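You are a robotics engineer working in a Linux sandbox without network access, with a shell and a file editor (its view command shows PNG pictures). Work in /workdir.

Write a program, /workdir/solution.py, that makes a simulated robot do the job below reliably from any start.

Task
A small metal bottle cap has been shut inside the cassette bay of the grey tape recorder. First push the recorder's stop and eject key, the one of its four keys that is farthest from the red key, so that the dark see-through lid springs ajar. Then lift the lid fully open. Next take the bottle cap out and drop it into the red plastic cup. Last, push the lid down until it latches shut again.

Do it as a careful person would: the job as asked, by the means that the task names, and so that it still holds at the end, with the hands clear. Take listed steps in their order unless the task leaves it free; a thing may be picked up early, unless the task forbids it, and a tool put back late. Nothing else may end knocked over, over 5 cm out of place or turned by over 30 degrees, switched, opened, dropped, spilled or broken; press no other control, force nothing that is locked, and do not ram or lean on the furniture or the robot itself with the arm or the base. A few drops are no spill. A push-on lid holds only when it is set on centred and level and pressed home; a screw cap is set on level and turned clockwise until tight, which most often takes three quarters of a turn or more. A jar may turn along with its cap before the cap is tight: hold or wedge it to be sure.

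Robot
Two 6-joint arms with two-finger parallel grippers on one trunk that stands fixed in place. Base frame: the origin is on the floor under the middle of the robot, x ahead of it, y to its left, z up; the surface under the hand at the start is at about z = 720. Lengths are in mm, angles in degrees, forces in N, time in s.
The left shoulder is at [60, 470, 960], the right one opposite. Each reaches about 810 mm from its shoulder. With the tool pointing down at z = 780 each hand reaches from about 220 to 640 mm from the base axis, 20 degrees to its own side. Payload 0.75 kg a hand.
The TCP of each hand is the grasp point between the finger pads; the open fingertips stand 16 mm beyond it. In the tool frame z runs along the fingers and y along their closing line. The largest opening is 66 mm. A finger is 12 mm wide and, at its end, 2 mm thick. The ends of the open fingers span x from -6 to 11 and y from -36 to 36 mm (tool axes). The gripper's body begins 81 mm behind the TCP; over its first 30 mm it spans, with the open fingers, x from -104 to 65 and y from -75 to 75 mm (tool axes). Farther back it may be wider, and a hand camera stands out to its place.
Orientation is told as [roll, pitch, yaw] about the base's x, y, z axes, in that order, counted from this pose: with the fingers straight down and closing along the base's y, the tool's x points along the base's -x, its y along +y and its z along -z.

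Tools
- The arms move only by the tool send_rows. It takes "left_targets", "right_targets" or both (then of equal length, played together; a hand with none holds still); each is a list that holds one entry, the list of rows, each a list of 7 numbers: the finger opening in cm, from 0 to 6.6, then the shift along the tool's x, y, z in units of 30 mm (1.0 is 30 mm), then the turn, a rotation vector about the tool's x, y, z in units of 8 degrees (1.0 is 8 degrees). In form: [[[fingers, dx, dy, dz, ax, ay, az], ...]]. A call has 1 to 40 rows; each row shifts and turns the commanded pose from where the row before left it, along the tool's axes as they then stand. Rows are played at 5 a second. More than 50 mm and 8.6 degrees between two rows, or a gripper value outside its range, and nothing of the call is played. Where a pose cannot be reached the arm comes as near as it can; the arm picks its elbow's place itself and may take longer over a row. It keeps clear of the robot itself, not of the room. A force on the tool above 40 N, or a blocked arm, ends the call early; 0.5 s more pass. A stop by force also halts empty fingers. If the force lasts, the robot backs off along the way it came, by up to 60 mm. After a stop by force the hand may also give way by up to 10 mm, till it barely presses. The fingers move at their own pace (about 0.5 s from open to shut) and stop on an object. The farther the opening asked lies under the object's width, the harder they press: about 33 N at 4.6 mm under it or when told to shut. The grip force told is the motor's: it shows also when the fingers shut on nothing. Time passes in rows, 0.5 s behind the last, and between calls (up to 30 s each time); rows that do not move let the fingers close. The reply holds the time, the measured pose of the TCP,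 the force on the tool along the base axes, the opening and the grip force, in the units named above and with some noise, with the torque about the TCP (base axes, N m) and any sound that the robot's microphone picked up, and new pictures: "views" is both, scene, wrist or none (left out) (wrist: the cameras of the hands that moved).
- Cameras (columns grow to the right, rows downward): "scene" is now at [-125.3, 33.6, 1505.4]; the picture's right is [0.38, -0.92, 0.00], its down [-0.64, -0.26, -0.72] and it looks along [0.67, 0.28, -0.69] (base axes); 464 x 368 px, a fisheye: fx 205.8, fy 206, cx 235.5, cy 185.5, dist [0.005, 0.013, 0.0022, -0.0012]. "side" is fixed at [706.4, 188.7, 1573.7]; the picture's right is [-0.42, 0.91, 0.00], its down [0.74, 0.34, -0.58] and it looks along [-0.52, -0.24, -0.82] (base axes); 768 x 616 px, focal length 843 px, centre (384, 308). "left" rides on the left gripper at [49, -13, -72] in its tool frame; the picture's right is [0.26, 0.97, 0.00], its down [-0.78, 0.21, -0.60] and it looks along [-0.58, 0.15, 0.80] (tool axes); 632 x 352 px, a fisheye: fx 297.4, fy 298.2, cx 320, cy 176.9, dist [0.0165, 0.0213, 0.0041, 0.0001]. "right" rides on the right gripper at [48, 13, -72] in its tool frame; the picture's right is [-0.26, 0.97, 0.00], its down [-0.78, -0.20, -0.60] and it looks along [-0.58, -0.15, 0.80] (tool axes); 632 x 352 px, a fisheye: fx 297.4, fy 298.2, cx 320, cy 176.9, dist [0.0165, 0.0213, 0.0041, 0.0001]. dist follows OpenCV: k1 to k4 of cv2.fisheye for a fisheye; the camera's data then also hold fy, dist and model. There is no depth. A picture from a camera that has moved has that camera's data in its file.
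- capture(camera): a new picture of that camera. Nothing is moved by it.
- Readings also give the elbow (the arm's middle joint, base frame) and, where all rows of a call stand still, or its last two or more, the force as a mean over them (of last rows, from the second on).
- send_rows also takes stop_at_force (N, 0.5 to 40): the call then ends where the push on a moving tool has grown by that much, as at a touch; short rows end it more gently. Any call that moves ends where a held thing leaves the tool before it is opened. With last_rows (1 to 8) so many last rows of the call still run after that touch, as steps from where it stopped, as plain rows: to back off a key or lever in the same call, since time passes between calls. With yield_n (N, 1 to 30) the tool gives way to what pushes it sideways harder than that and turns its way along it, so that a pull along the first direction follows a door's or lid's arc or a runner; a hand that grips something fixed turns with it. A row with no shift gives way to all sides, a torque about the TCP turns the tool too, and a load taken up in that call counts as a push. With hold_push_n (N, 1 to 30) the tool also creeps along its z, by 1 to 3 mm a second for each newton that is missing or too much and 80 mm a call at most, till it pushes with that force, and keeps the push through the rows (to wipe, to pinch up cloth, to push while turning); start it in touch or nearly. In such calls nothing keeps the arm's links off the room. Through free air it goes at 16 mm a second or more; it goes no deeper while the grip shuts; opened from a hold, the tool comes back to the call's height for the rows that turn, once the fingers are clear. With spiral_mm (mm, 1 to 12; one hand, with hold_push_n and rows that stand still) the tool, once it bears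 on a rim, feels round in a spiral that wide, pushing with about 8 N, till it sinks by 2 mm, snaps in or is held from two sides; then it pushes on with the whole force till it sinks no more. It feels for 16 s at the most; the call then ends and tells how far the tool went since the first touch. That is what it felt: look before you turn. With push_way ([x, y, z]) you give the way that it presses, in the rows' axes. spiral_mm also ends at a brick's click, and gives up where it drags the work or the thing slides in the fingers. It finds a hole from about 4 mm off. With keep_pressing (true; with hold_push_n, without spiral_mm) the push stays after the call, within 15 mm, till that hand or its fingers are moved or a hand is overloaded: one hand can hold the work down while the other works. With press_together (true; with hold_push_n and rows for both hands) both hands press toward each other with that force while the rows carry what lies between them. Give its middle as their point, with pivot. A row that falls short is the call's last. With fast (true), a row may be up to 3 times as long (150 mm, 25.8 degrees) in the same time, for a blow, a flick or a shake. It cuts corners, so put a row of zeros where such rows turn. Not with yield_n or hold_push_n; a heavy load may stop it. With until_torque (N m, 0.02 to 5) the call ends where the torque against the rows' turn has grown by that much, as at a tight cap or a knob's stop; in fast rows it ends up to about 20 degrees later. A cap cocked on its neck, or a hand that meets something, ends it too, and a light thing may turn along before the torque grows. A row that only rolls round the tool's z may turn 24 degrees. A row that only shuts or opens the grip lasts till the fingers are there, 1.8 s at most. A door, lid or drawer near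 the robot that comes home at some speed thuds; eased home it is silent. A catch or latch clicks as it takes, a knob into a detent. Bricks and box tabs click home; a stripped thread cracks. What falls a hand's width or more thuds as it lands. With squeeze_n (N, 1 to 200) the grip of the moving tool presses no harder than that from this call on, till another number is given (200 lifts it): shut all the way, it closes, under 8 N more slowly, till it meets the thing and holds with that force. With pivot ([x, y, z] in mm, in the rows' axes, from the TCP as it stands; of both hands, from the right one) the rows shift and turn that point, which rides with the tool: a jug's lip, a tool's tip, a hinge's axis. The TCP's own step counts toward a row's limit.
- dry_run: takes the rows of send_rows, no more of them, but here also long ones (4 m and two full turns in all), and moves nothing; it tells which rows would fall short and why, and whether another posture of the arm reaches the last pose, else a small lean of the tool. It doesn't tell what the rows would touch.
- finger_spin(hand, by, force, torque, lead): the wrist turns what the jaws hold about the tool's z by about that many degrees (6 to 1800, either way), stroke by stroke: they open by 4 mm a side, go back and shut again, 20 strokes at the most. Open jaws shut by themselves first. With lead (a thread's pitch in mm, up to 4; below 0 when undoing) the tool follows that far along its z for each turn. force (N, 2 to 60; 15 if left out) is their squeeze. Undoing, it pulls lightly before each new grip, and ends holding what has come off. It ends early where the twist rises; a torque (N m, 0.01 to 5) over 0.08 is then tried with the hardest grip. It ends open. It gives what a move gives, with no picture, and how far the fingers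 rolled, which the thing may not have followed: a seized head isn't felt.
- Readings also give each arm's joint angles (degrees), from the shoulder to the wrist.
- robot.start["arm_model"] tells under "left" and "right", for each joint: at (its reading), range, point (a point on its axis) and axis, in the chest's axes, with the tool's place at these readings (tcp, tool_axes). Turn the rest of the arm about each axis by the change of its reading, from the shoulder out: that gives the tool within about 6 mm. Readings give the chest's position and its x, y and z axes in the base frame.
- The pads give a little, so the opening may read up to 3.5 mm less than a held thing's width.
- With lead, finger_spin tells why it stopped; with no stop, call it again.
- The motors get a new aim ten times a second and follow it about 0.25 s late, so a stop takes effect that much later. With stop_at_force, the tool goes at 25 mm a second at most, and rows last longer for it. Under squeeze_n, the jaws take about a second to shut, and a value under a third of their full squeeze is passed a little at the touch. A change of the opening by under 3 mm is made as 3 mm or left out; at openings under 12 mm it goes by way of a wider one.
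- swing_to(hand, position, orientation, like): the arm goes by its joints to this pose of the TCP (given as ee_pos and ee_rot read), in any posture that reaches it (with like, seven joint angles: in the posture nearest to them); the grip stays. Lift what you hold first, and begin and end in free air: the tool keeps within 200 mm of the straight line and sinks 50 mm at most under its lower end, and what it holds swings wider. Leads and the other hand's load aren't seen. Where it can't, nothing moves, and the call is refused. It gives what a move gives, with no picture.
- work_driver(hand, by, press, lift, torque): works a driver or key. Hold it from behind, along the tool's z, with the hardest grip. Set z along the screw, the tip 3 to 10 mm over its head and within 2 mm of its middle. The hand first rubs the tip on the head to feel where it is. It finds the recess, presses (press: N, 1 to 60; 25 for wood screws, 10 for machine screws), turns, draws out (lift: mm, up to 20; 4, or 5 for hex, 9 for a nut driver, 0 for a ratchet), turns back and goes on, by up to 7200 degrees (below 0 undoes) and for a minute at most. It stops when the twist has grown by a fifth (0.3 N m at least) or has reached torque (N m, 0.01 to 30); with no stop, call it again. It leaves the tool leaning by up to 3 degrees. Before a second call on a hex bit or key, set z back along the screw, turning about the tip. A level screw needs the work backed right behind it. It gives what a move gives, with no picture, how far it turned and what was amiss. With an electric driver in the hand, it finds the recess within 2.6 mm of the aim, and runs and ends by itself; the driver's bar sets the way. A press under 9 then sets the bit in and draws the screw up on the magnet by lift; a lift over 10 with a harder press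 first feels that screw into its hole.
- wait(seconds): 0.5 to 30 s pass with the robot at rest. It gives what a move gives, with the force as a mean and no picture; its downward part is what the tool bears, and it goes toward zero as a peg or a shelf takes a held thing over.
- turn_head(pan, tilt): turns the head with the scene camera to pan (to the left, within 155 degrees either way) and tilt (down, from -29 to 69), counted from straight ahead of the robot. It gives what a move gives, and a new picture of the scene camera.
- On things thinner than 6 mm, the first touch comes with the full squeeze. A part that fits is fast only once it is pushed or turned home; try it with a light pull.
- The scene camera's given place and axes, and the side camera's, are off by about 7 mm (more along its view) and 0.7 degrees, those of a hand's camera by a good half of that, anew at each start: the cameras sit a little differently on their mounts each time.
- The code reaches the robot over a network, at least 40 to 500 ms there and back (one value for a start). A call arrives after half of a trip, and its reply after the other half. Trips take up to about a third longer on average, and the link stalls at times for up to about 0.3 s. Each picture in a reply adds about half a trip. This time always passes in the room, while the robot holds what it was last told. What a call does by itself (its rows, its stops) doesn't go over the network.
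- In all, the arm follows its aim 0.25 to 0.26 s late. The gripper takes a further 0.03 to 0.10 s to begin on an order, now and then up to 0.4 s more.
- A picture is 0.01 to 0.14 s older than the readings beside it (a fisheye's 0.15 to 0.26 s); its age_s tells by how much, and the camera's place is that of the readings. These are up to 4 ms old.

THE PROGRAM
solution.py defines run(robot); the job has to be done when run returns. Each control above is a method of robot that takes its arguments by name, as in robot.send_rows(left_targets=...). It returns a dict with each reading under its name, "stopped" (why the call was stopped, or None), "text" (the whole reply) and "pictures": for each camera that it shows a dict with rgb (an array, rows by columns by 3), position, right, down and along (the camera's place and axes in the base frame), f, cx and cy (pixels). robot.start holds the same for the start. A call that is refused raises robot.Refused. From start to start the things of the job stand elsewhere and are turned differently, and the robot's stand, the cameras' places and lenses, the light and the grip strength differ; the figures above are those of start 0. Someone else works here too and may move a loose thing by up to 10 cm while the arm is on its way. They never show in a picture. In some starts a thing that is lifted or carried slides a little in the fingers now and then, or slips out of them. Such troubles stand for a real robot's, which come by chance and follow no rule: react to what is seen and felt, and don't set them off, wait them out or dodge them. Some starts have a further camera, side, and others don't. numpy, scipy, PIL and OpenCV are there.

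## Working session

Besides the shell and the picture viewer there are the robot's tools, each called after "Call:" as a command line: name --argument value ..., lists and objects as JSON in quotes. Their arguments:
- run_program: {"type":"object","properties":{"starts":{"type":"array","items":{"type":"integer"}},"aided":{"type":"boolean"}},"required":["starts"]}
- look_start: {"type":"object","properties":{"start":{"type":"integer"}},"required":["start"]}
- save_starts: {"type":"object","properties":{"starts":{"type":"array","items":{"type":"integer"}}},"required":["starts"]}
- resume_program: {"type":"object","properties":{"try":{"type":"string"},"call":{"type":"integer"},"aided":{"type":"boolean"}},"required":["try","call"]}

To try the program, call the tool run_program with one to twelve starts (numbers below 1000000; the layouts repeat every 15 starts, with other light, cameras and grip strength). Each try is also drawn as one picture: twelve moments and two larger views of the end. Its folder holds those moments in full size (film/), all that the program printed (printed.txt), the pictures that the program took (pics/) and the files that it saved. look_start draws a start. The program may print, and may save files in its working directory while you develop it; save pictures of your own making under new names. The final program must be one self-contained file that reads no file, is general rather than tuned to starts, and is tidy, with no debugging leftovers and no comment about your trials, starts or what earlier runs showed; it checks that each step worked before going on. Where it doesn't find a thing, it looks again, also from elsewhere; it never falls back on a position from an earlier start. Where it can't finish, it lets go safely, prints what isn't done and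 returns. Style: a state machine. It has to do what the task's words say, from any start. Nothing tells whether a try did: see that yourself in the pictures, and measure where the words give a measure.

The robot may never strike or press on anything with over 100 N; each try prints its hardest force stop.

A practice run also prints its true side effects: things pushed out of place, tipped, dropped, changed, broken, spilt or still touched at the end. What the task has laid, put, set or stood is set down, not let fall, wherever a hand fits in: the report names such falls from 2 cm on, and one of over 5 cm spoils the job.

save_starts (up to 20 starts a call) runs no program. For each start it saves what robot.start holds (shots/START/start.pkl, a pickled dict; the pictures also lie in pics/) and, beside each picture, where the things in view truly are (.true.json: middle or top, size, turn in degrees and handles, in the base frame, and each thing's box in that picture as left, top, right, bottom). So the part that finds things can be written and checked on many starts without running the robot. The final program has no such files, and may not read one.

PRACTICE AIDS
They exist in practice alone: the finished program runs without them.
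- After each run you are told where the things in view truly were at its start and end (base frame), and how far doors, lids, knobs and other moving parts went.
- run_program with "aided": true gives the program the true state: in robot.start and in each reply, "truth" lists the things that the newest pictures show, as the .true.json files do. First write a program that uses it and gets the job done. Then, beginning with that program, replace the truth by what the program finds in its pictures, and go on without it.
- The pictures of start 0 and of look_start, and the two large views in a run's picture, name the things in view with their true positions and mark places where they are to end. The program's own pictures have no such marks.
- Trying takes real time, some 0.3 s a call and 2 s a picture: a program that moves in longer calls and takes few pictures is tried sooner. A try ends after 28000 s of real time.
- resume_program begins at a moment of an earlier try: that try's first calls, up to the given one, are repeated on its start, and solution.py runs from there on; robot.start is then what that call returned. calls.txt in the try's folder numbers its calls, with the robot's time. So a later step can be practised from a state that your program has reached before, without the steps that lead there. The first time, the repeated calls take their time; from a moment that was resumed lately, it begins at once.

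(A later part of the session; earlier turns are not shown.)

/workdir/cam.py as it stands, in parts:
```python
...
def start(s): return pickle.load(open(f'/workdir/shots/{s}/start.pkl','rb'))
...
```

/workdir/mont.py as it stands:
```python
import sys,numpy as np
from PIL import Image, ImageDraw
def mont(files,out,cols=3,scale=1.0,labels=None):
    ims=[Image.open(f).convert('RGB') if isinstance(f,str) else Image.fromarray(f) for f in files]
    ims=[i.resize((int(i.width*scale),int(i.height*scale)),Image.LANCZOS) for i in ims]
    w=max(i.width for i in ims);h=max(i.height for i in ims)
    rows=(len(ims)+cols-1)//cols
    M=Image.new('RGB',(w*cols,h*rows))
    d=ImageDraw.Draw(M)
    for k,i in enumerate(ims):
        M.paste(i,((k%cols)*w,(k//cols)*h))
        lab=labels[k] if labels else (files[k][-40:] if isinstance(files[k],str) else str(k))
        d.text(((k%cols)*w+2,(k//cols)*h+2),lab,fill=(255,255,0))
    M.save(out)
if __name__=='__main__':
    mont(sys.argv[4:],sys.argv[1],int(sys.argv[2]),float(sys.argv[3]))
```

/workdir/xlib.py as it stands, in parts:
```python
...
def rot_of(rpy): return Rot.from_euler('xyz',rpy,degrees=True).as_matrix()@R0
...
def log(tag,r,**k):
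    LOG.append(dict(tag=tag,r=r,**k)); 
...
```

View /workdir/v/a.png

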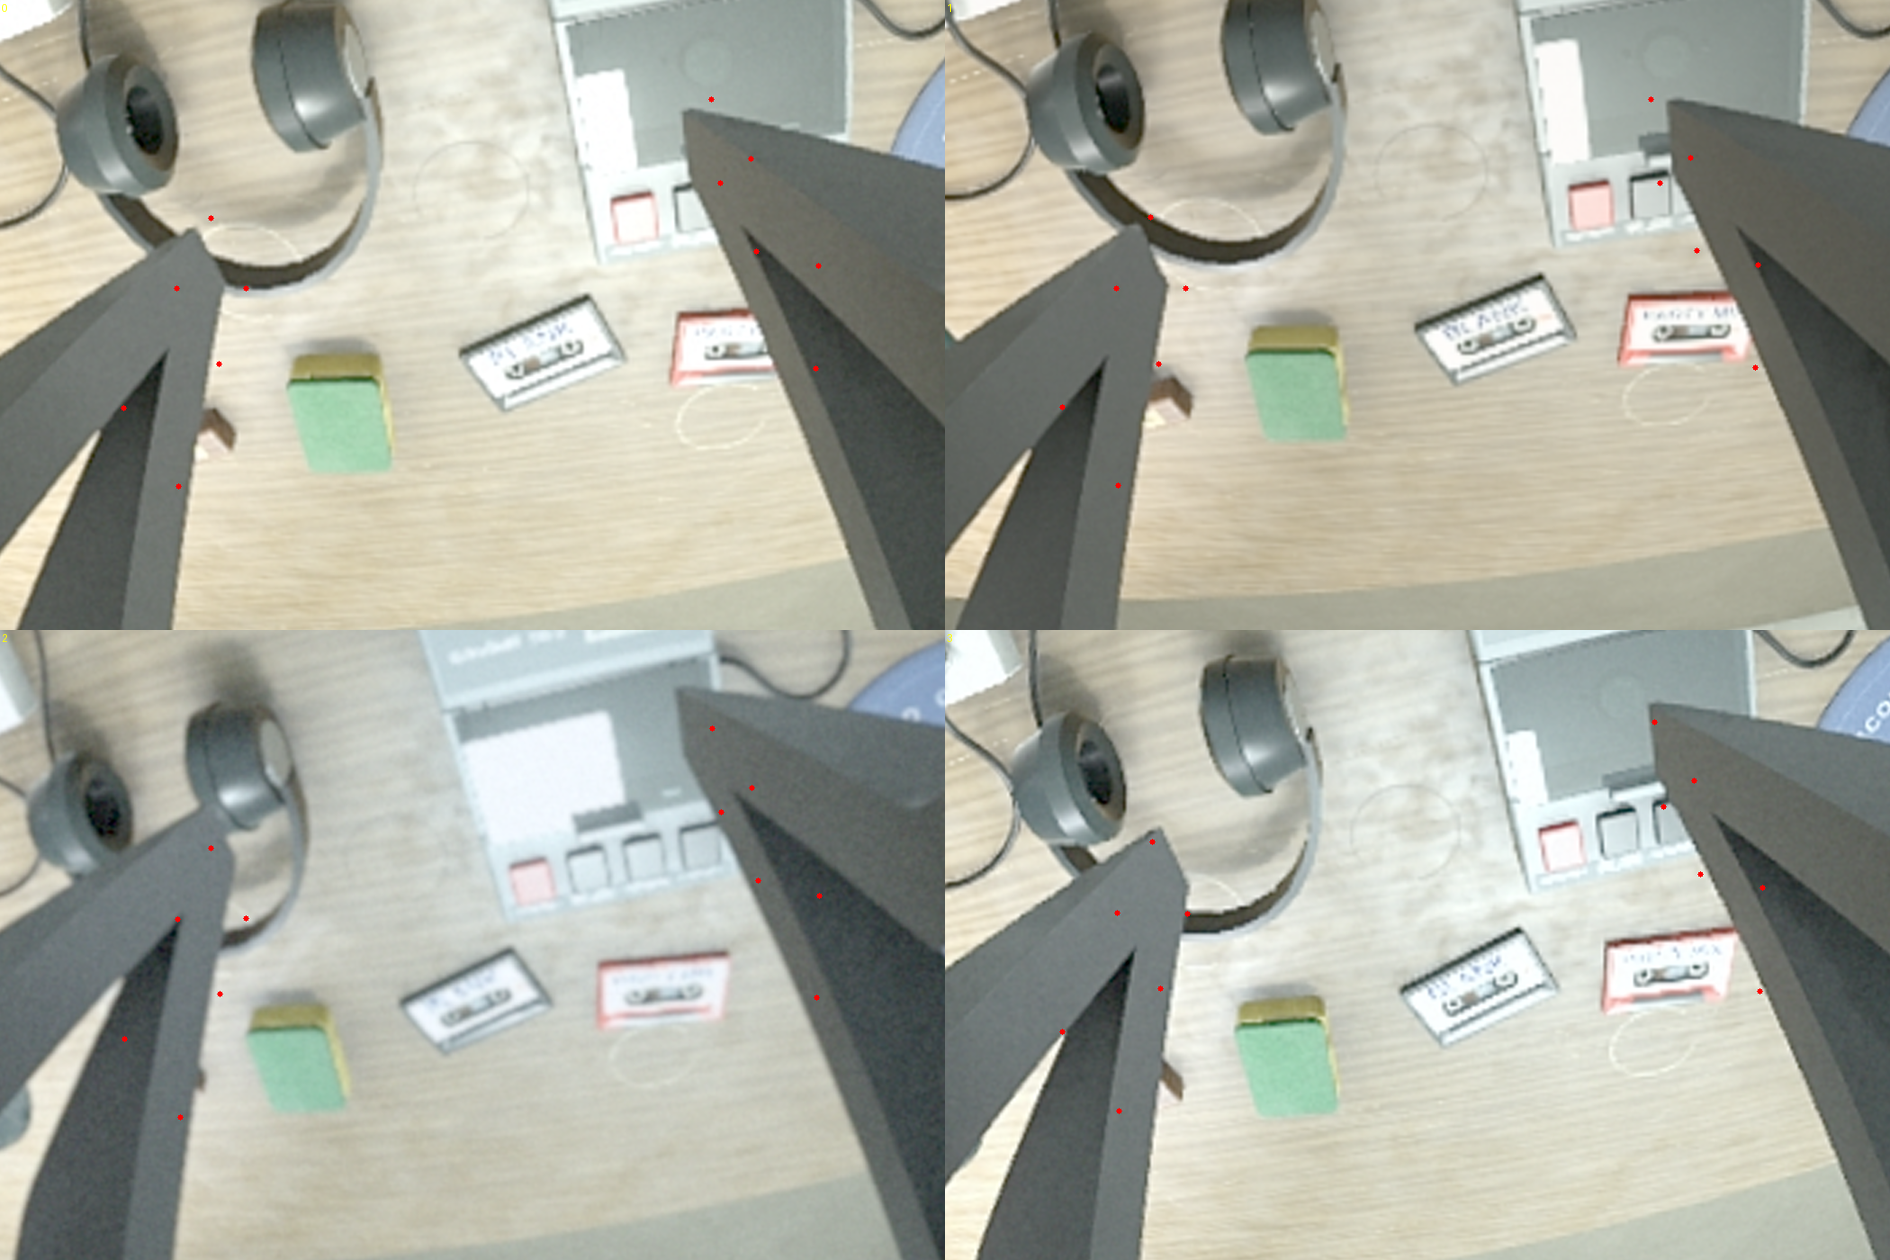

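```bash
cd /workdir; cat > kin.py <<'E'
import numpy as np
from scipy.spatial.transform import Rotation as Rot
USED=[0,1,3,4,5,6]
class Kin:
    def __init__(s,start,side):
        m=start['arm_model'][side]; o=np.array(start['chest position'])
        s.at=np.array(m['at'])[USED]; s.pt=np.array(m['point'])[USED]+o; s.ax=np.array(m['axis'])[USED]
        s.ax/=np.linalg.norm(s.ax,axis=1)[:,None]
        s.tcp=np.array(m['tcp'])+o; s.R=Rot.from_matrix(np.array(m['tool_axes']).T).as_matrix(); s.rng=np.array(m['range'])[USED]
    def fk(s,q):
        R=np.eye(3);t=np.zeros(3);P=[];A=[]
        for i in range(6):
            P.append(R@s.pt[i]+t);A.append(R@s.ax[i])
            Q=Rot.from_rotvec(s.ax[i]*np.radians(q[i]-s.at[i])).as_matrix()
            t=t+R@(s.pt[i]-Q@s.pt[i]);R=R@Q
        p=R@s.tcp+t;P=np.array(P);A=np.array(A)
        J=np.vstack([np.cross(A,p-P).T*np.pi/180,A.T])
        return p,R@s.R,J,P
    def ik(s,p,R,q):
        q=np.array(q,float)
        for i in range(40):
            p0,R0,J,_=s.fk(q)
            e=np.r_[p-p0,Rot.from_matrix(R@R0.T).as_rotvec(degrees=True)]
            dq=np.linalg.solve(J.T@J+1e-3*np.eye(6),J.T@e); dq*=min(1,15/np.abs(dq).max())
            q+=dq
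            if np.abs(e).max()<1e-2: return q
        return None
E
python3 - <<'E'
import pickle
from kin import *
from xlib import rot_of
np.set_printoptions(suppress=True,linewidth=200,precision=2)
for run in ('002_start0','003_start1'):
    L=pickle.load(open(f'runs/{run}/log.pkl','rb'))
    K=Kin(L[0]['r'],'right'); qp=K.at
    for e in L[2:]:
        if 'cmd' not in e: continue
        r=e['r']; q=np.array(r['right_joint angles'])[USED]
        p,R,J,_=K.fk(q); pm=np.array(r['right_ee_pos']); Rm=rot_of(r['right_ee_rot'])
        d=np.r_[e['cmd'][0]-pm,Rot.from_matrix(e['cmd'][1]@Rm.T).as_rotvec(degrees=True)]
        print('%-18s'%e['tag'],'fkerr',(pm-p),'moved',q-qp,'cmd-q',np.linalg.solve(J,d)); qp=q
E
```

```text
above              fkerr [ 0.11 -0.13  0.08] moved [ -1.12  27.68 -21.72  -0.69 -21.07  -0.74] cmd-q [-0.31  0.75 -0.88 -0.2  -0.32 -0.47]
still              fkerr [ 0.41 -0.18  0.45] moved [ 0.   0.3 -0.3  0.  -0.1  0. ] cmd-q [-0.27  0.44 -0.5  -0.22 -0.25 -0.42]
still              fkerr [-0.28  0.35 -0.06] moved [-0.1  0.  -0.1  0.   0.   0. ] cmd-q [-0.28  0.47 -0.54 -0.15 -0.16 -0.43]
still              fkerr [0.02 0.45 0.04] moved [0. 0. 0. 0. 0. 0.] cmd-q [-0.27  0.4  -0.41 -0.16 -0.23 -0.42]
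shut               fkerr [-0.28  0.55 -0.16] moved [ 0.   0.2 -0.3 -0.4 -0.1  0. ] cmd-q [-0.31  0.23 -0.19  0.28 -0.09 -0.54]
half               fkerr [-0.28  0.45 -0.46] moved [0. 0. 0. 0. 0. 0.] cmd-q [-0.28  0.18 -0.14  0.21 -0.16 -0.5 ]
lower              fkerr [0.01 0.59 0.13] moved [ -0.2   3.5   8.5   0.2 -12.3   0. ] cmd-q [-0.08  0.03  1.27 -0.06 -1.02 -0.16]
lower2             fkerr [-0.17  0.54 -0.28] moved [ -0.5   2.6   6.6  -0.4 -14.3  -0.3] cmd-q [-0.2  -0.    1.37  0.09 -1.06 -0.28]
overkey            fkerr [-0.12  0.35  0.04] moved [  2.8   6.6 -10.   -2.   -0.8   3.8] cmd-q [ 0.03  0.44 -0.39  0.02 -0.33  0.15]
overkey2           fkerr [ 0.53 -0.32 -0.16] moved [ 0.1  2.4 -0.1 -0.2 -3.1  0.2] cmd-q [ 0.03  0.16  0.83 -0.06 -0.58  0.28]
nudge [3, 0, 0]    fkerr [0.14 0.63 0.34] moved [-0.1  0.5 -0.1  0.  -0.1  0. ] cmd-q [-0.18  0.19 -0.06  0.15  0.12 -0.13]
nudge [3, 0, 0]    fkerr [0.03 0.6  0.4 ] moved [-0.2  0.2 -0.4  0.1  0.2 -0.2] cmd-q [-0.18  0.49 -0.62  0.17  0.39 -0.15]
nudge [-3, 0, 0]   fkerr [-0.27  0.35 -0.33] moved [ 0.   0.  -0.1  0.   0.   0. ] cmd-q [ 0.03 -0.01  0.34  0.   -0.06  0.18]
nudge [-3, 0, 0]   fkerr [-0.04  0.22  0.05] moved [ 0.1  0.   0.8 -0.1 -0.2  0.1] cmd-q [ 0.16 -0.44  0.44 -0.06 -0.27  0.33]
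nudge [0, 3, 0]    fkerr [ 0.21  0.28 -0.08] moved [ 0.3  0.   0.  -0.2  0.   0.4] cmd-q [ 0.14 -0.11 -0.23 -0.09  0.07  0.4 ]
nudge [0, 3, 0]    fkerr [0.15 0.15 0.07] moved [ 0.2  0.  -0.6 -0.1  0.2  0.2] cmd-q [ 0.19  0.33 -0.45 -0.11  0.27  0.46]
nudge [0, -3, 0]   fkerr [-0.15 -0.1  -0.55] moved [ 0.   0.  -0.1  0.   0.   0. ] cmd-q [-0.06 -0.1   0.38  0.01 -0.15  0.16]
nudge [0, -3, 0]   fkerr [-0.1   0.61  0.57] moved [-0.3  0.1  0.8  0.1 -0.3 -0.2] cmd-q [-0.07 -0.52  0.4   0.14 -0.23  0.04]
nudge [0, 0, 3]    fkerr [0.11 0.66 0.88] moved [0.  0.  0.1 0.  0.  0. ] cmd-q [-0.06 -0.76  0.18  0.17  0.23  0.01]
nudge [0, 0, 3]    fkerr [-0.12  0.33 -0.3 ] moved [ 0.  -0.1  0.   0.   0.2  0. ] cmd-q [-0.06 -1.07  0.14  0.22  0.3  -0.09]
nudge [0, 0, 3]    fkerr [-0.03  0.24 -0.35] moved [ 0.   0.   0.   0.   0.6 -0.1] cmd-q [-0.04 -1.34  0.01  0.22  0.16 -0.1 ]
nudge [0, 0, -3]   fkerr [ 0.12  0.27 -0.04] moved [0.  0.  0.  0.1 0.  0. ] cmd-q [-0.04 -1.05  0.14  0.13 -0.26  0.08]
nudge [0, 0, -3]   fkerr [-0.39 -0.04 -0.28] moved [ 0.   0.  -0.1  0.  -0.3  0. ] cmd-q [-0.06 -0.73  0.24  0.15 -0.41  0.02]
nudge [0, 0, -3]   fkerr [-0.31 -0.01 -0.35] moved [ 0.   0.   0.   0.  -0.4  0. ] cmd-q [-0.07 -0.46  0.33  0.15 -0.35  0.02]
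survey             fkerr [-0.29 -0.21 -0.26] moved [  5.94  17.98 -10.5    0.12  -7.71   6.  ] cmd-q [ 0.11  0.61 -0.49 -0.15 -0.5   0.12]
survey             fkerr [-0.29 -0.14 -0.29] moved [-0.6 11.7 -3.5 -0.1 -8.3 -0.5] cmd-q [-0.16  0.6  -0.52 -0.01 -0.44 -0.25]
survey             fkerr [-0.1  -0.16 -0.39] moved [-1.2  7.2 -0.9  0.  -6.2 -1.2] cmd-q [-0.22  0.37 -0.07 -0.01 -0.66 -0.32]
survey             fkerr [ 0.3  -0.09  0.27] moved [  0.9  -4.5   0.1  -0.1   6.  -33.7] cmd-q [ 0.22 -2.13  0.45 -0.02 -0.22 -0.28]
survey             fkerr [ 0.01  0.19 -0.52] moved [ -4.3  -0.9   7.3   0.9 -16.6 -50.1] cmd-q [-0.12 -1.89  0.66 -0.1  -0.52 -0.07]
survey             fkerr [-0.24  0.03 -0.12] moved [  0.3   0.5   5.4   0.8 -17.9  44.5] cmd-q [ 0.11  0.4   0.62  0.14 -0.8   0.17]
overkey            fkerr [-0.02  0.37 -0.18] moved [  1.6  14.4 -19.2  -0.5   3.5   2.4] cmd-q [ 0.14  0.32 -0.14 -0.03 -0.58 -0.14]
down               fkerr [-0.22 -0.1  -0.72] moved [ 0.1  0.5 -0.6 -0.1 -0.1  0. ] cmd-q [ 0.1   0.16  0.55 -0.05 -1.01 -0.07]
down               fkerr [-0.23  0.78  0.56] moved [ 0.   0.4  0.  -0.1 -0.8  0.1] cmd-q [ 0.02  0.18  0.77  0.1  -0.75 -0.25]
down               fkerr [ 0.31 -0.57 -0.04] moved [ 0.1  0.4  0.   0.  -0.4  0. ] cmd-q [ 0.06  0.09  0.89  0.09 -0.88 -0.21]
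down               fkerr [-0.03 -0.34 -0.92] moved [ 0.   0.3  0.   0.  -0.4  0. ] cmd-q [ 0.02  0.12  0.9   0.1  -0.82 -0.25]
down               fkerr [ 0.02 -0.04 -0.34] moved [ 0.   0.4  0.1  0.  -0.5  0. ] cmd-q [-0.    0.1   1.    0.11 -0.9  -0.28]
down               fkerr [-0.05 -0.06 -0.25] moved [ 0.   0.3  0.2  0.  -0.6  0. ] cmd-q [-0.    0.21  0.84  0.11 -0.75 -0.28]
down               fkerr [0.23 0.05 0.36] moved [ 0.   0.4  0.1  0.  -0.4  0. ] cmd-q [ 0.01  0.26  0.8   0.1  -0.75 -0.27]
down               fkerr [-0.05  0.12  0.18] moved [ 0.   0.3  0.   0.  -0.4  0. ] cmd-q [ 0.    0.37  0.77  0.05 -0.74 -0.14]
down               fkerr [-0.38 -0.18 -0.75] moved [ 0.   0.2  0.   0.  -0.3  0. ] cmd-q [-0.03  0.52  0.75  0.21 -0.87 -0.29]
up                 fkerr [ 0.27  0.   -0.32] moved [ 0.  -2.6 -0.8 -0.1  6.3  0.1] cmd-q [ 0.02 -2.38 -0.03  0.05  0.01 -0.17]
survey             fkerr [-0.05  0.57 -0.2 ] moved [  2.3 -14.7   7.1  -1.1  28.5  37.6] cmd-q [ 0.04 -2.07  0.83  0.17 -0.1   0.11]
survey             fkerr [-0.24 -0.09 -0.9 ] moved [ -4.3  -0.8   7.6   0.8 -16.4 -84.3] cmd-q [-0.2  -1.87  0.67  0.19 -0.59 -0.47]
survey             fkerr [-0.07  0.11  0.17] moved [-20.1   5.2   2.9  33.1  -1.3 -46.6] cmd-q [-0.35  0.54 -0.42  0.46  0.26 -0.68]
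survey             fkerr [-0.13 -0.17 -0.28] moved [  7.1 -17.    0.7 -33.3  19.4 113.6] cmd-q [ 0.13 -1.65 -0.38 -0.33  0.34  0.21]
```

```bash
cd /workdir; cat > xarm.py <<'E'
import numpy as np, pickle
from scipy.spatial.transform import Rotation as Rot
R0=np.diag([-1.,1.,-1.])
def rot_of(rpy): return Rot.from_euler('xyz',rpy,degrees=True).as_matrix()@R0
def rv(v): return Rot.from_rotvec(v,degrees=True).as_matrix()
def vr(R): return Rot.from_matrix(R).as_rotvec(degrees=True)
def lean(tilt,az,yaw=0):
    ax=np.array([np.sin(np.radians(az)),-np.cos(np.radians(az)),0])
    return rv(ax*tilt)@rot_of([0,0,yaw])
LOG=[]
def log(tag,r,**k): LOG.append(dict(tag=tag,r=r,**k))
def dump(): pickle.dump(LOG,open('log.pkl','wb'))
USED=[0,1,3,4,5,6]
class Kin:
    def __init__(s,start,side):
        m=start['arm_model'][side]; o=np.array(start['chest position'])
        s.at=np.array(m['at'])[USED]; s.pt=np.array(m['point'])[USED]+o; s.ax=np.array(m['axis'])[USED]
        s.ax/=np.linalg.norm(s.ax,axis=1)[:,None]
        s.tcp=np.array(m['tcp'])+o; s.R=Rot.from_matrix(np.array(m['tool_axes']).T).as_matrix(); s.rng=np.array(m['range'])[USED]
    def fk(s,q):
        R=np.eye(3);t=np.zeros(3);P=[];A=[]
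        Qs=Rot.from_rotvec(s.ax*(q-s.at)[:,None],degrees=True).as_matrix()
        for i in range(6):
            P.append(R@s.pt[i]+t);A.append(R@s.ax[i])
            t=t+R@(s.pt[i]-Qs[i]@s.pt[i]);R=R@Qs[i]
        p=R@s.tcp+t;P=np.array(P);A=np.array(A)
        return p,R@s.R,np.vstack([np.cross(A,p-P).T*np.pi/180,A.T])
    def ik(s,p,R,q):
        q=np.array(q,float)
        for i in range(40):
            p0,R0,J=s.fk(q)
            e=np.r_[p-p0,vr(R@R0.T)]
            if np.abs(e).max()<2e-2: return q
            dq=np.linalg.solve(J.T@J+1e-3*np.eye(6),J.T@e); dq*=min(1,15/np.abs(dq).max())
            q+=dq
        raise RuntimeError('ik')
def between(p,R,p1,R1,step,turn):
    v=vr(R.T@R1); n=max(1,int(np.ceil(max(np.linalg.norm(p1-p)/step,np.linalg.norm(v)/turn))))
    return [(p+(p1-p)*k/n,R@rv(v*k/n)) for k in range(1,n+1)]
class Arm:
    def __init__(s,robot,side):
        s.robot=robot;s.side=side;s.r=robot.start;s.k=Kin(robot.start,side)
        s.p=s.pos();s.R=s.rot();s.w=s.r[side+'_gripper_width']
        s.lead=np.array([[-.15,-1.5,-.4,-.1,-.6,-.2],[.15,.2,.6,.1,.1,.2]]); s.off=np.zeros(6)
    def pos(s): return np.array(s.r[s.side+'_ee_pos'],float)
    def rot(s): return rot_of(s.r[s.side+'_ee_rot'])
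    def q(s): return s.k.ik(s.pos(),s.rot(),np.array(s.r[s.side+'_joint angles'])[USED])
    def go(s,way,tag='',w=None,step=30,turn=7,hold=0,learn=True,**kw):
        if w is not None: s.w=w
        p,R,q=s.pos(),s.rot(),s.q(); aims=[]; off=s.off.copy(); sense=np.zeros(6); ref=q.copy()
        for p1,R1 in way:
            for p,R in between(p,R,np.array(p1,float),R1,step,turn):
                q=s.k.ik(p,R,q); dq=q-ref; m=np.abs(dq)>0.06
                sense[m]=np.sign(dq[m]); ref[m]=q[m]
                off=np.where(sense>0,s.lead[1],np.where(sense<0,s.lead[0],off))
                aims.append(s.k.fk(q+off)[:2])
        rows=[]; pc,Rc=s.p,s.R
        for pa,Ra in aims:
            for p2,R2 in between(pc,Rc,pa,Ra,45,8):
                rows.append([s.w/10,*(Rc.T@(p2-pc)/30),*(vr(Rc.T@R2)/8)]); pc,Rc=p2,R2
        rows+=[[s.w/10,0,0,0,0,0,0]]*hold
        rows=[[float(v) for v in r] for r in rows]
        for i in range(0,len(rows),40):
            s.r=s.robot.send_rows(**{s.side+'_targets':[rows[i:i+40]]},**kw)
        s.p,s.R=pc,Rc
        qm=s.q(); s.off=s.k.ik(s.p,s.R,qm)-qm
        if learn:
            for j in range(6):
                if sense[j]: s.lead[int(sense[j]>0),j]=s.off[j]
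        r=s.r
        print('%-10s'%tag,'t',r['t'],'to',p.round(1),'err',(s.pos()-p).round(1),vr(s.rot()@R.T).round(1),'off',s.off.round(2),sense.astype(int),'F',r[s.side+'_contact_force'],'w',r[s.side+'_gripper_width'],r[s.side+'_finger_force'],r['stopped'] or '',r.get('heard',''))
        log(tag,r,cmd=(s.p.copy(),s.R.copy()))
        return s.r
    def settle(s,p,R,tag='',tol=1.5,**kw):
        s.go([(p,R)],tag,**kw)
        for i in range(3):
            if np.linalg.norm(s.pos()-p)<tol: break
            s.go([(p,R)],tag+'+',hold=1)
    def look(s,tag,cam=None):
        r=s.robot.capture(camera=cam or s.side); log(tag,r,state=s.r); return r
def truth(r,name):
    for x in r['truth']:
        if x['name']==name: return x
def st(r):
    for n in ('cassette lid','bottle cap'):
        t=truth(r,n)
        if t: print('   ',n,t.get('now'),t if n=='bottle cap' else '')
    return r
np.set_printoptions(suppress=True,linewidth=200)
E
cat > e3.py <<'E'
def run(robot):
  try: run1(robot)
  finally: dump()
def run1(robot):
    log('start',robot.start)
    c=np.array(truth(robot.start,'tape recorder')['centre']); c[2]=772
    L=Arm(robot,'left');A=Arm(robot,'right')
    L.go([([330,200,1100],rot_of([0,0,0]))],'left away')
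    A.go([(c+[-80,-20,200],lean(0,35))],'survey',hold=2); A.look('s')
    R=lean(22,50,50)
    key=c+[92,51,9]
    A.settle(key+[0,0,25]-16*R[:,2],R,'overkey',w=0); A.look('overkey')
    A.go([(key+[0,0,3]-16*R[:,2],R)],'down',step=4,hold=1); A.look('overkey')
    A.go([(key+[0,0,-8]-16*R[:,2],R)],'press',step=3,hold=1,learn=False); st(A.look('press'))
    A.go([(key+[0,0,70]-16*R[:,2],R)],'up')
    def tab(th,p,back=0):
        t=np.radians(th); r,n=84,11
        R=lean(p,0,0)
        return c+[-20+r*np.cos(t)-n*np.sin(t),0,2+r*np.sin(t)+n*np.cos(t)]-(11+back)*R[:,2],R
    A.settle(*tab(12,15,35),'overtab',w=60,hold=1); st(A.look('t'))
    A.settle(*tab(12,15,10),'overtab',step=5,hold=1); st(A.look('t'))
    A.settle(*tab(12,15,0),'attab',step=3,hold=1); st(A.look('t'))
    A.go([],'grip',w=0,hold=6,squeeze_n=8); st(A.look('t')); A.look('t','side')
    th=12
    for t1 in (25,40,55,70,85,98):
        A.go([tab(t,15+(t-12)*0.45) for t in np.linspace(th,t1,5)[1:]],'arc%d'%t1,hold=1); th=t1
        st(A.look('arc'))
    A.look('t','side')
    A.go([],'release',w=60,hold=4); st(A.look('t'))
    A.go([(A.pos()+[-10,0,60],A.rot())],'away',hold=2); st(A.look('t'))
    A.go([(c+[0,0,170],lean(0,0,0)),(c+[20,-20,150],lean(5,90,80))],'look',hold=2); st(A.look('t'))
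    A.go([(c+[30,-20,110],lean(5,90,90))],'look',hold=2); st(A.look('t'))
    A.go([(c+[30,-20,130],lean(0,90,130))],'look',hold=2); st(A.look('t'))
    A.go([(c+[30,-150,200],lean(0,90,90))],'look',hold=2); st(A.look('t'))
    st(A.look('t','side'))
E
cat xarm.py e3.py > solution.py
```

```text
(no output)
```

Call:
run_program --starts '[3]' --aided true

```text
start 3: the program crashed; ended at 0 s after 1 calls; force stops 0; side effects: none; picture: runs/004_start3/film.png
truly, at the start (base frame, mm): tape stop and eject button middle [582.0, -79.0, 777.0], slid to -0.0 (shut 0.0, open 4.0); cassette lid middle [516.0, -130.0, 775.0], turned to -0.0 degrees (shut 0.0, open 100.0); plastic cup middle [435.0, 133.0, 770.0], turned -88.0 degrees; lid middle [370.0, 220.0, 930.0], turned 90.0 degrees; water bottle middle [370.0, 220.0, 826.0], turned 90.0 degrees; recorder plug middle [360.0, -10.0, 754.0], turned 90.0 degrees; tape recorder middle [490.0, -130.0, 746.0], turned 90.0 degrees; recorder cord middle [476.0, 2.0, 733.0]; tape play button middle [582.0, -147.0, 777.0], slid to -0.0 (shut 0.0, open 4.0); tape record button middle [582.0, -181.0, 777.0], slid to -0.0 (shut 0.0, open 4.0); tape rewind button middle [582.0, -113.0, 777.0], slid to -0.0 (shut 0.0, open 4.0); headphones middle [516.0, -385.0, 758.0], turned -90.0 degrees; flight case plug middle [360.0, -500.0, 754.0], turned 90.0 degrees; record cleaning mat middle [650.0, 135.0, 721.0], turned 90.0 degrees
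truly, at the end (base frame, mm): tape stop and eject button middle [582.0, -79.0, 777.0], slid to -0.0 (shut 0.0, open 4.0); cassette lid middle [516.0, -130.0, 775.0], turned to -0.0 degrees (shut 0.0, open 100.0); plastic cup middle [435.0, 133.0, 770.0], turned -88.0 degrees; lid middle [370.0, 220.0, 930.0], turned 90.0 degrees; water bottle middle [370.0, 220.0, 826.0], turned 90.0 degrees; recorder plug middle [360.0, -10.0, 754.0], turned 90.0 degrees; tape recorder middle [490.0, -130.0, 746.0], turned 90.0 degrees; recorder cord middle [476.0, 2.0, 733.0]; tape play button middle [582.0, -147.0, 777.0], slid to -0.0 (shut 0.0, open 4.0); tape record button middle [582.0, -181.0, 777.0], slid to -0.0 (shut 0.0, open 4.0); tape rewind button middle [582.0, -113.0, 777.0], slid to -0.0 (shut 0.0, open 4.0); headphones middle [516.0, -385.0, 758.0], turned -90.0 degrees; flight case plug middle [360.0, -500.0, 754.0], turned 90.0 degrees; record cleaning mat middle [650.0, 135.0, 721.0], turned 90.0 degrees
truly, parts that move: tape stop and eject button slides from 0 (shut) to 4 (open) mm: -0 at the start, -0 to -0 on the way, -0 at the end; cassette lid turns from 0 (shut) to 100 (open) degrees: -0 at the start, -0 to -0 on the way, -0 at the end; tape play button slides from 0 (shut) to 4 (open) mm: -0 at the start, -0 to -0 on the way, -0 at the end; tape record button slides from 0 (shut) to 4 (open) mm: -0 at the start, -0 to -0 on the way, -0 at the end; tape rewind button slides from 0 (shut) to 4 (open) mm: -0 at the start, -0 to -0 on the way, -0 at the end
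Traceback (most recent call last):
  File "solution.py", line 91, in run
    try: run1(robot)
         ~~~~^^^^^^^
  File "solution.py", line 97, in run1
    L.go([([330,200,1100],rot_of([0,0,0]))],'left away')
    ~~~~^^^^^^^^^^^^^^^^^^^^^^^^^^^^^^^^^^^^^^^^^^^^^^^^
  File "solution.py", line 64, in go
    s.r=s.robot.send_rows(**{s.side+'_targets':[rows[i:i+40]]},**kw)
        ~~~~~~~~~~~~~~~~~^^^^^^^^^^^^^^^^^^^^^^^^^^^^^^^^^^^^^^^^^^^
Refused: 6.609999999999999 is not a number from 0 to 6.6
```

```bash
cd /workdir; sed -i "s/s.w=s.r\[side+'_gripper_width'\]/s.w=66/" xarm.py; cat xarm.py e3.py > solution.py
```

```text
(no output)
```

Call:
run_program --starts '[3]' --aided true

```text
start 3: the program ran to its end; ended at 56 s after 51 calls; force stops 0; side effects: none; picture: runs/005_start3/film.png
truly, at the start (base frame, mm): tape stop and eject button middle [582.0, -79.0, 777.0], slid to -0.0 (shut 0.0, open 4.0); cassette lid middle [516.0, -130.0, 775.0], turned to -0.0 degrees (shut 0.0, open 100.0); plastic cup middle [435.0, 133.0, 770.0], turned -88.0 degrees; lid middle [370.0, 220.0, 930.0], turned 90.0 degrees; water bottle middle [370.0, 220.0, 826.0], turned 90.0 degrees; recorder plug middle [360.0, -10.0, 754.0], turned 90.0 degrees; tape recorder middle [490.0, -130.0, 746.0], turned 90.0 degrees; recorder cord middle [476.0, 2.0, 733.0]; tape play button middle [582.0, -147.0, 777.0], slid to -0.0 (shut 0.0, open 4.0); tape record button middle [582.0, -181.0, 777.0], slid to -0.0 (shut 0.0, open 4.0); tape rewind button middle [582.0, -113.0, 777.0], slid to -0.0 (shut 0.0, open 4.0); headphones middle [516.0, -385.0, 758.0], turned -90.0 degrees; flight case plug middle [360.0, -500.0, 754.0], turned 90.0 degrees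; record cleaning mat middle [650.0, 135.0, 721.0], turned 90.0 degrees
truly, at the end (base frame, mm): tape stop and eject button middle [582.0, -78.0, 777.0], slid to -0.0 (shut 0.0, open 4.0); cassette lid middle [462.0, -129.0, 820.0], turned to 98.7 degrees (shut 0.0, open 100.0); bottle cap middle [508.0, -130.0, 757.0], turned 90.0 degrees; plastic cup middle [435.0, 133.0, 770.0], turned -88.0 degrees; lid middle [370.0, 220.0, 930.0], turned 90.0 degrees; tape record button middle [582.0, -180.0, 777.0], slid to -0.0 (shut 0.0, open 4.0); headphones middle [516.0, -385.0, 758.0], turned -90.0 degrees; tape play button middle [582.0, -146.0, 777.0], slid to -0.0 (shut 0.0, open 4.0); tape rewind button middle [582.0, -112.0, 777.0], slid to -0.0 (shut 0.0, open 4.0); tape recorder middle [490.0, -130.0, 746.0], turned 90.0 degrees; water bottle middle [370.0, 220.0, 826.0], turned 90.0 degrees; cassette middle [715.0, -250.0, 725.0], turned 107.0 degrees; sponge middle [730.0, -400.0, 736.0]; flight case plug middle [360.0, -500.0, 754.0], turned 90.0 degrees; cassette middle [740.0, -110.0, 725.0], turned 81.0 degrees; recorder cord middle [475.0, 3.0, 733.0]
truly, parts that move: tape stop and eject button slides from 0 (shut) to 4 (open) mm: -0 at the start, -0 to 4 on the way, -0 at the end; cassette lid turns from 0 (shut) to 100 (open) degrees: -0 at the start, -0 to 99.6 on the way, 98.7 at the end; tape play button slides from 0 (shut) to 4 (open) mm: -0 at the start, -0 to -0 on the way, -0 at the end; tape record button slides from 0 (shut) to 4 (open) mm: -0 at the start, -0 to -0 on the way, -0 at the end; tape rewind button slides from 0 (shut) to 4 (open) mm: -0 at the start, -0 to -0 on the way, -0 at the end
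.7  
    cassette lid 99.6 
    bottle cap None {'name': 'bottle cap', 'centre': [508.0, -129.0, 758.0], 'size': [31.0, 31.0, 6.0], 'yaw': 90.0, 'tilt': 1, 'foot_top_z': [755.0, 762.0]}
release    t 41.4 to [ 437.9 -130.1  865.9] err [ 1.1 -1.5 -0.7] [ 0.2  0.1 -0.2] off [ 1.85  0.58  0.15 -0.55 -0.47  0.32] [0 0 0 0 0 0] F [0.4, 0.7, -0.4] w 60.0 0.0  
    cassette lid 98.7 
    bottle cap None {'name': 'bottle cap', 'centre': [508.0, -130.0, 757.0], 'size': [31.0, 31.0, 6.0], 'yaw': 90.0, 'tilt': 0, 'foot_top_z': [754.0, 760.0]}
away       t 43.3 to [ 429.  -131.6  925.2] err [-10.9   8.8  -4.6] [-0.3  0.5  2.1] off [ 0.11 -1.61 -0.21 -0.11 -0.01  0.05] [ 1 -1 -1  1  1 -1] F [3.2, 2.7, -9.4] w 60.0 0.1  
    cassette lid 98.7 
    bottle cap None {'name': 'bottle cap', 'centre': [508.0, -130.0, 757.0], 'size': [31.0, 31.0, 6.0], 'yaw': 90.0, 'tilt': 0, 'foot_top_z': [754.0, 760.0]}
look       t 48.8 to [ 510. -150.  922.] err [ 2.2  1.  -3.2] [ 0.2 -0.2 -0.4] off [-0.12  0.15  0.4  -0.18 -0.27 -0.22] [-1  1  1  1 -1 -1] F [-13.7, -8.7, 0.1] w 60.0 0.2  
    cassette lid 98.7 
    bottle cap None {'name': 'bottle cap', 'centre': [508.0, -130.0, 757.0], 'size': [31.0, 31.0, 6.0], 'yaw': 90.0, 'tilt': 0, 'foot_top_z': [754.0, 760.0]}
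look       t 50.5 to [ 520. -150.  882.] err [-0.4 -0.7  0.2] [-0.1  0.3 -0.1] off [-0.05  0.07  0.6  -0.25 -0.69 -0.25] [-1  1  1  0 -1 -1] F [-10.4, -7.0, 2.6] w 60.0 0.1  
    cassette lid 98.7 
    bottle cap None {'name': 'bottle cap', 'centre': [508.0, -130.0, 757.0], 'size': [31.0, 31.0, 6.0], 'yaw': 90.0, 'tilt': 0, 'foot_top_z': [754.0, 760.0]}
look       t 52.9 to [ 520. -150.  902.] err [ 2.3 -1.3  2.5] [-0.1 -0.3  0.1] off [ 0.25 -0.    0.4  -0.42 -0.33 -0.02] [ 1  1 -1 -1  1 -1] F [-23.5, -16.3, -4.2] w 60.0 0.0  
    cassette lid 98.7 
    bottle cap None {'name': 'bottle cap', 'centre': [508.0, -130.0, 757.0], 'size': [31.0, 31.0, 6.0], 'yaw': 90.0, 'tilt': 0, 'foot_top_z': [754.0, 760.0]}
look       t 55.4 to [ 520. -280.  972.] err [ 0.9  0.1 -4.7] [0.  0.2 0. ] off [ 0.01 -2.05  0.42 -0.25  0.1   0.66] [-1 -1  1  1  1  1] F [21.7, 10.4, 1.1] w 60.0 0.0  
    cassette lid 98.7 
    bottle cap None {'name': 'bottle cap', 'centre': [508.0, -130.0, 757.0], 'size': [31.0, 31.0, 6.0], 'yaw': 90.0, 'tilt': 0, 'foot_top_z': [754.0, 760.0]}
    cassette lid 98.7 
    bottle cap None {'name': 'bottle cap', 'centre': [508.0, -130.0, 757.0], 'size': [31.0, 31.0, 6.0], 'yaw': 90.0, 'tilt': 0, 'foot_top_z': [754.0, 760.0]}
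```

```bash
cd /workdir; grep -v "bottle cap" runs/005_start3/printed.txt | head -42| cut -c1-230; python3 - <<'E'
import pickle,glob
from mont import mont
f=sorted(glob.glob('runs/005_start3/pics/*right.png'))[1:]
print(len(f))
mont(f[2:4]+f[4:8]+f[9:14:2]+f[-6:],'v/a.png',3,1)
mont(sorted(glob.glob('runs/005_start3/pics/*side.png')),'v/b.png',2,1.2)
E
```

```text
left away  t 1.4 to [ 330.  200. 1100.] err [-1.6  0.8  0. ] [-0.2 -0.1  0.1] off [-0.2  -1.   -0.04 -0.07  0.45 -0.36] [-1 -1  1  0  1 -1] F [10.8, -11.2, 4.9] w 66.1 0.0  
survey     t 3.3 to [ 410. -150.  972.] err [0.5 0.5 3.7] [ 0.4 -0.2  0. ] off [-0.09  0.45 -0.09 -0.16 -0.75 -0.12] [-1  1 -1  0 -1 -1] F [-13.6, -11.2, -2.2] w 66.1 0.0  
overkey    t 5.7 to [578.1 -83.6 820.8] err [-1.3 -0.1 -0.9] [ 0.1  0.1 -0.2] off [-0.15  0.73 -0.82  0.06 -0.29 -0.29] [-1  1 -1  1 -1 -1] F [-20.9, -14.0, 2.8] w 0.0 26.2  
overkey+   t 6.8 to [578.1 -83.6 820.8] err [ 1.2  1.5 -0.6] [ 0.3 -0.1  0. ] off [-0.14  0.35 -0.27 -0.16  0.18 -0.18] [ 0  1 -1  0  1 -1] F [-23.7, -16.2, 1.7] w 0.0 25.9  
overkey+   t 7.8 to [578.1 -83.6 820.8] err [-2.9 -2.  -5.6] [-0.4  1.1 -0.1] off [-0.07 -1.84  0.41 -0.37 -0.4   0.19] [ 0 -1  1 -1  1  1] F [23.1, 16.4, -3.3] w 0.0 25.7  
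overkey+   t 8.9 to [578.1 -83.6 820.8] err [-0.4 -0.5 -2.9] [-0.   0.4 -0.2] off [ 0.2  -2.17 -0.11 -0.52 -0.47  0.07] [ 1 -1 -1 -1 -1  0] F [-0.9, -1.2, -5.9] w 0.0 26.1  
down       t 10.9 to [578.1 -83.6 798.8] err [-0.3  1.2 -0. ] [-0.1 -0.   0.1] off [ 0.06  0.15  0.81  0.26 -0.73 -0.36] [ 0  1  1  1 -1 -1] F [-0.3, -1.2, 5.2] w 0.0 25.7  
press      t 12.8 to [578.1 -83.6 787.8] err [0.4 1.9 6.3] [ 0.8 -0.2  0.1] off [-0.1   0.78  0.61 -0.44 -0.62 -0.02] [-1  1  1  1 -1 -1] F [-1.4, -0.2, 10.7] w 0.0 25.9  click
    cassette lid 12.2 
up         t 14.5 to [578.1 -83.6 865.8] err [ 0.4  0.1 -3.4] [ 0.2 -0.1  0. ] off [-0.04 -2.28 -0.61 -0.76  0.36  0.43] [ 0 -1 -1 -1  1  1] F [0.5, 1.6, -7.2] w 0.0 25.7  click
overtab    t 16.9 to [ 538.  -130.   846.7] err [-1.  -2.3 -1.5] [-0.6  0.1  0.2] off [ 0.21 -2.18  0.33 -0.38  0.31  0.58] [ 1 -1  1 -1  1  1] F [21.6, 15.4, -4.8] w 60.0 0.1  
overtab+   t 17.9 to [ 538.  -130.   846.7] err [-0.8  1.4  3.5] [ 0.4  0.2 -0.4] off [ 0.16  0.36 -0.26 -0.16 -0.2   0.34] [ 0  1 -1  1  0  1] F [-10.5, -8.2, 2.0] w 60.0 0.0  
overtab+   t 19.0 to [ 538.  -130.   846.7] err [0.7 2.7 1.7] [ 0.5 -0.2  0.3] off [ 0.11  0.34  0.68 -0.71 -0.54 -0.03] [ 0  1  1 -1 -1 -1] F [1.8, 2.6, 6.0] w 60.0 0.1  
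overtab+   t 20.0 to [ 538.  -130.   846.7] err [-1.1 -2.4 -2. ] [-0.7  0.1 -0.1] off [ 0.06  0.35  0.29 -0.18  0.15  0.08] [ 0  0  1 -1  1  1] F [2.7, 2.1, 3.0] w 60.0 0.0  
    cassette lid 12.2 
overtab    t 22.1 to [ 544.4 -130.   822.5] err [0.5 0.9 0.6] [0.1 0.  0. ] off [-0.16  0.21  0.11 -0.27 -0.71  0.05] [-1  1 -1  1 -1 -1] F [-17.3, -13.4, 3.8] w 60.0 0.1  
    cassette lid 12.2 
attab      t 23.9 to [ 547.  -130.   812.8] err [0.4 0.9 1. ] [0.1 0.  0. ] off [-0.18  0.14  0.44 -0.28 -0.9   0.12] [-1  1 -1 -1 -1  0] F [-18.6, -12.9, 3.1] w 60.0 0.0  
    cassette lid 12.2 
grip       t 27.4 to [ 547.4 -129.1  813.8] err [ 2.2 -2.9 -2.8] [-0.   0.  -0.5] off [ 0.16 -0.15  0.44 -0.22 -0.64 -0.11] [0 0 0 0 0 0] F [0.2, -1.2, 3.1] w 39.9 8.9  
    cassette lid 10.3 
arc25      t 29.5 to [ 537.6 -130.   829.7] err [ 3.4 -2.1 -2.1] [-0.  -0.1 -0.1] off [ 0.58 -2.59  0.59 -0.2  -0.63  0.25] [ 1 -1  1 -1 -1  1] F [21.5, 14.4, -6.5] w 39.9 9.4  
    cassette lid 22.7 
arc40      t 31.3 to [ 522.2 -130.   846.2] err [ 1.  -2.5  1.2] [ 0.3  0.2 -0.5] off [ 0.92 -2.35  0.48 -0.62 -0.69  0.36] [ 1 -1  1 -1 -1  1] F [15.6, 9.7, -5.6] w 39.9 9.3  
    cassette lid 40.5 
arc55      t 33.2 to [ 503.  -130.   858.2] err [ 1.9 -2.5  1.3] [-0.  -0.  -0.3] off [ 1.24 -2.21  0.49 -0.67 -0.79  0.47] [ 1 -1  1 -1 -1  1] F [16.7, 10.4, -5.4] w 39.9 9.7  
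    cassette lid 54.9 
arc70      t 35.0 to [ 481.2 -130.   865. ] err [ 2.3 -2.9  2.4] [ 0.1 -0.3 -0.4] off [ 1.56 -1.94  0.39 -0.36 -0.9   0.19] [ 1 -1  1 -1 -1  1] F [13.1, 6.6, -5.1] w 39.9 9.7  
    cassette lid 69.8 
arc85      t 36.9 to [ 458.2 -130.   866. ] err [ 1.5 -2.5  3.3] [-0.  -0.1 -0.5] off [ 1.78 -1.54  0.39 -0.67 -0.23  0.47] [ 1 -1  1 -1  1  1] F [12.5, 4.7, -4.5] w 39.9 9.7  
    cassette lid 85.3 
arc98      t 38.8 to [ 438.6 -130.   862.2] err [-0.7 -0.1  3.7] [-0.1 -0.4 -0.1] off [ 1.59  0.57  0.28 -0.7  -0.7   0.59] [ 1  1  1 -1  1  1] F [4.0, -7.8, 7.4] w 39.9 9.7  
    cassette lid 99.6 
release    t 41.4 to [ 437.9 -130.1  865.9] err [ 1.1 -1.5 -0.7] [ 0.2  0.1 -0.2] off [ 1.85  0.58  0.15 -0.55 -0.47  0.32] [0 0 0 0 0 0] F [0.4, 0.7, -0.4] w 60.0 0.0  
    cassette lid 98.7 
away       t 43.3 to [ 429.  -131.6  925.2] err [-10.9   8.8  -4.6] [-0.3  0.5  2.1] off [ 0.11 -1.61 -0.21 -0.11 -0.01  0.05] [ 1 -1 -1  1  1 -1] F [3.2, 2.7, -9.4] w 60.0 0.1  
    cassette lid 98.7 
look       t 48.8 to [ 510. -150.  922.] err [ 2.2  1.  -3.2] [ 0.2 -0.2 -0.4] off [-0.12  0.15  0.4  -0.18 -0.27 -0.22] [-1  1  1  1 -1 -1] F [-13.7, -8.7, 0.1] w 60.0 0.2  
    cassette lid 98.7 
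look       t 50.5 to [ 520. -150.  882.] err [-0.4 -0.7  0.2] [-0.1  0.3 -0.1] off [-0.05  0.07  0.6  -0.25 -0.69 -0.25] [-1  1  1  0 -1 -1] F [-10.4, -7.0, 2.6] w 60.0 0.1  
    cassette lid 98.7 
look       t 52.9 to [ 520. -150.  902.] err [ 2.3 -1.3  2.5] [-0.1 -0.3  0.1] off [ 0.25 -0.    0.4  -0.42 -0.33 -0.02] [ 1  1 -1 -1  1 -1] F [-23.5, -16.3, -4.2] w 60.0 0.0  
20
```

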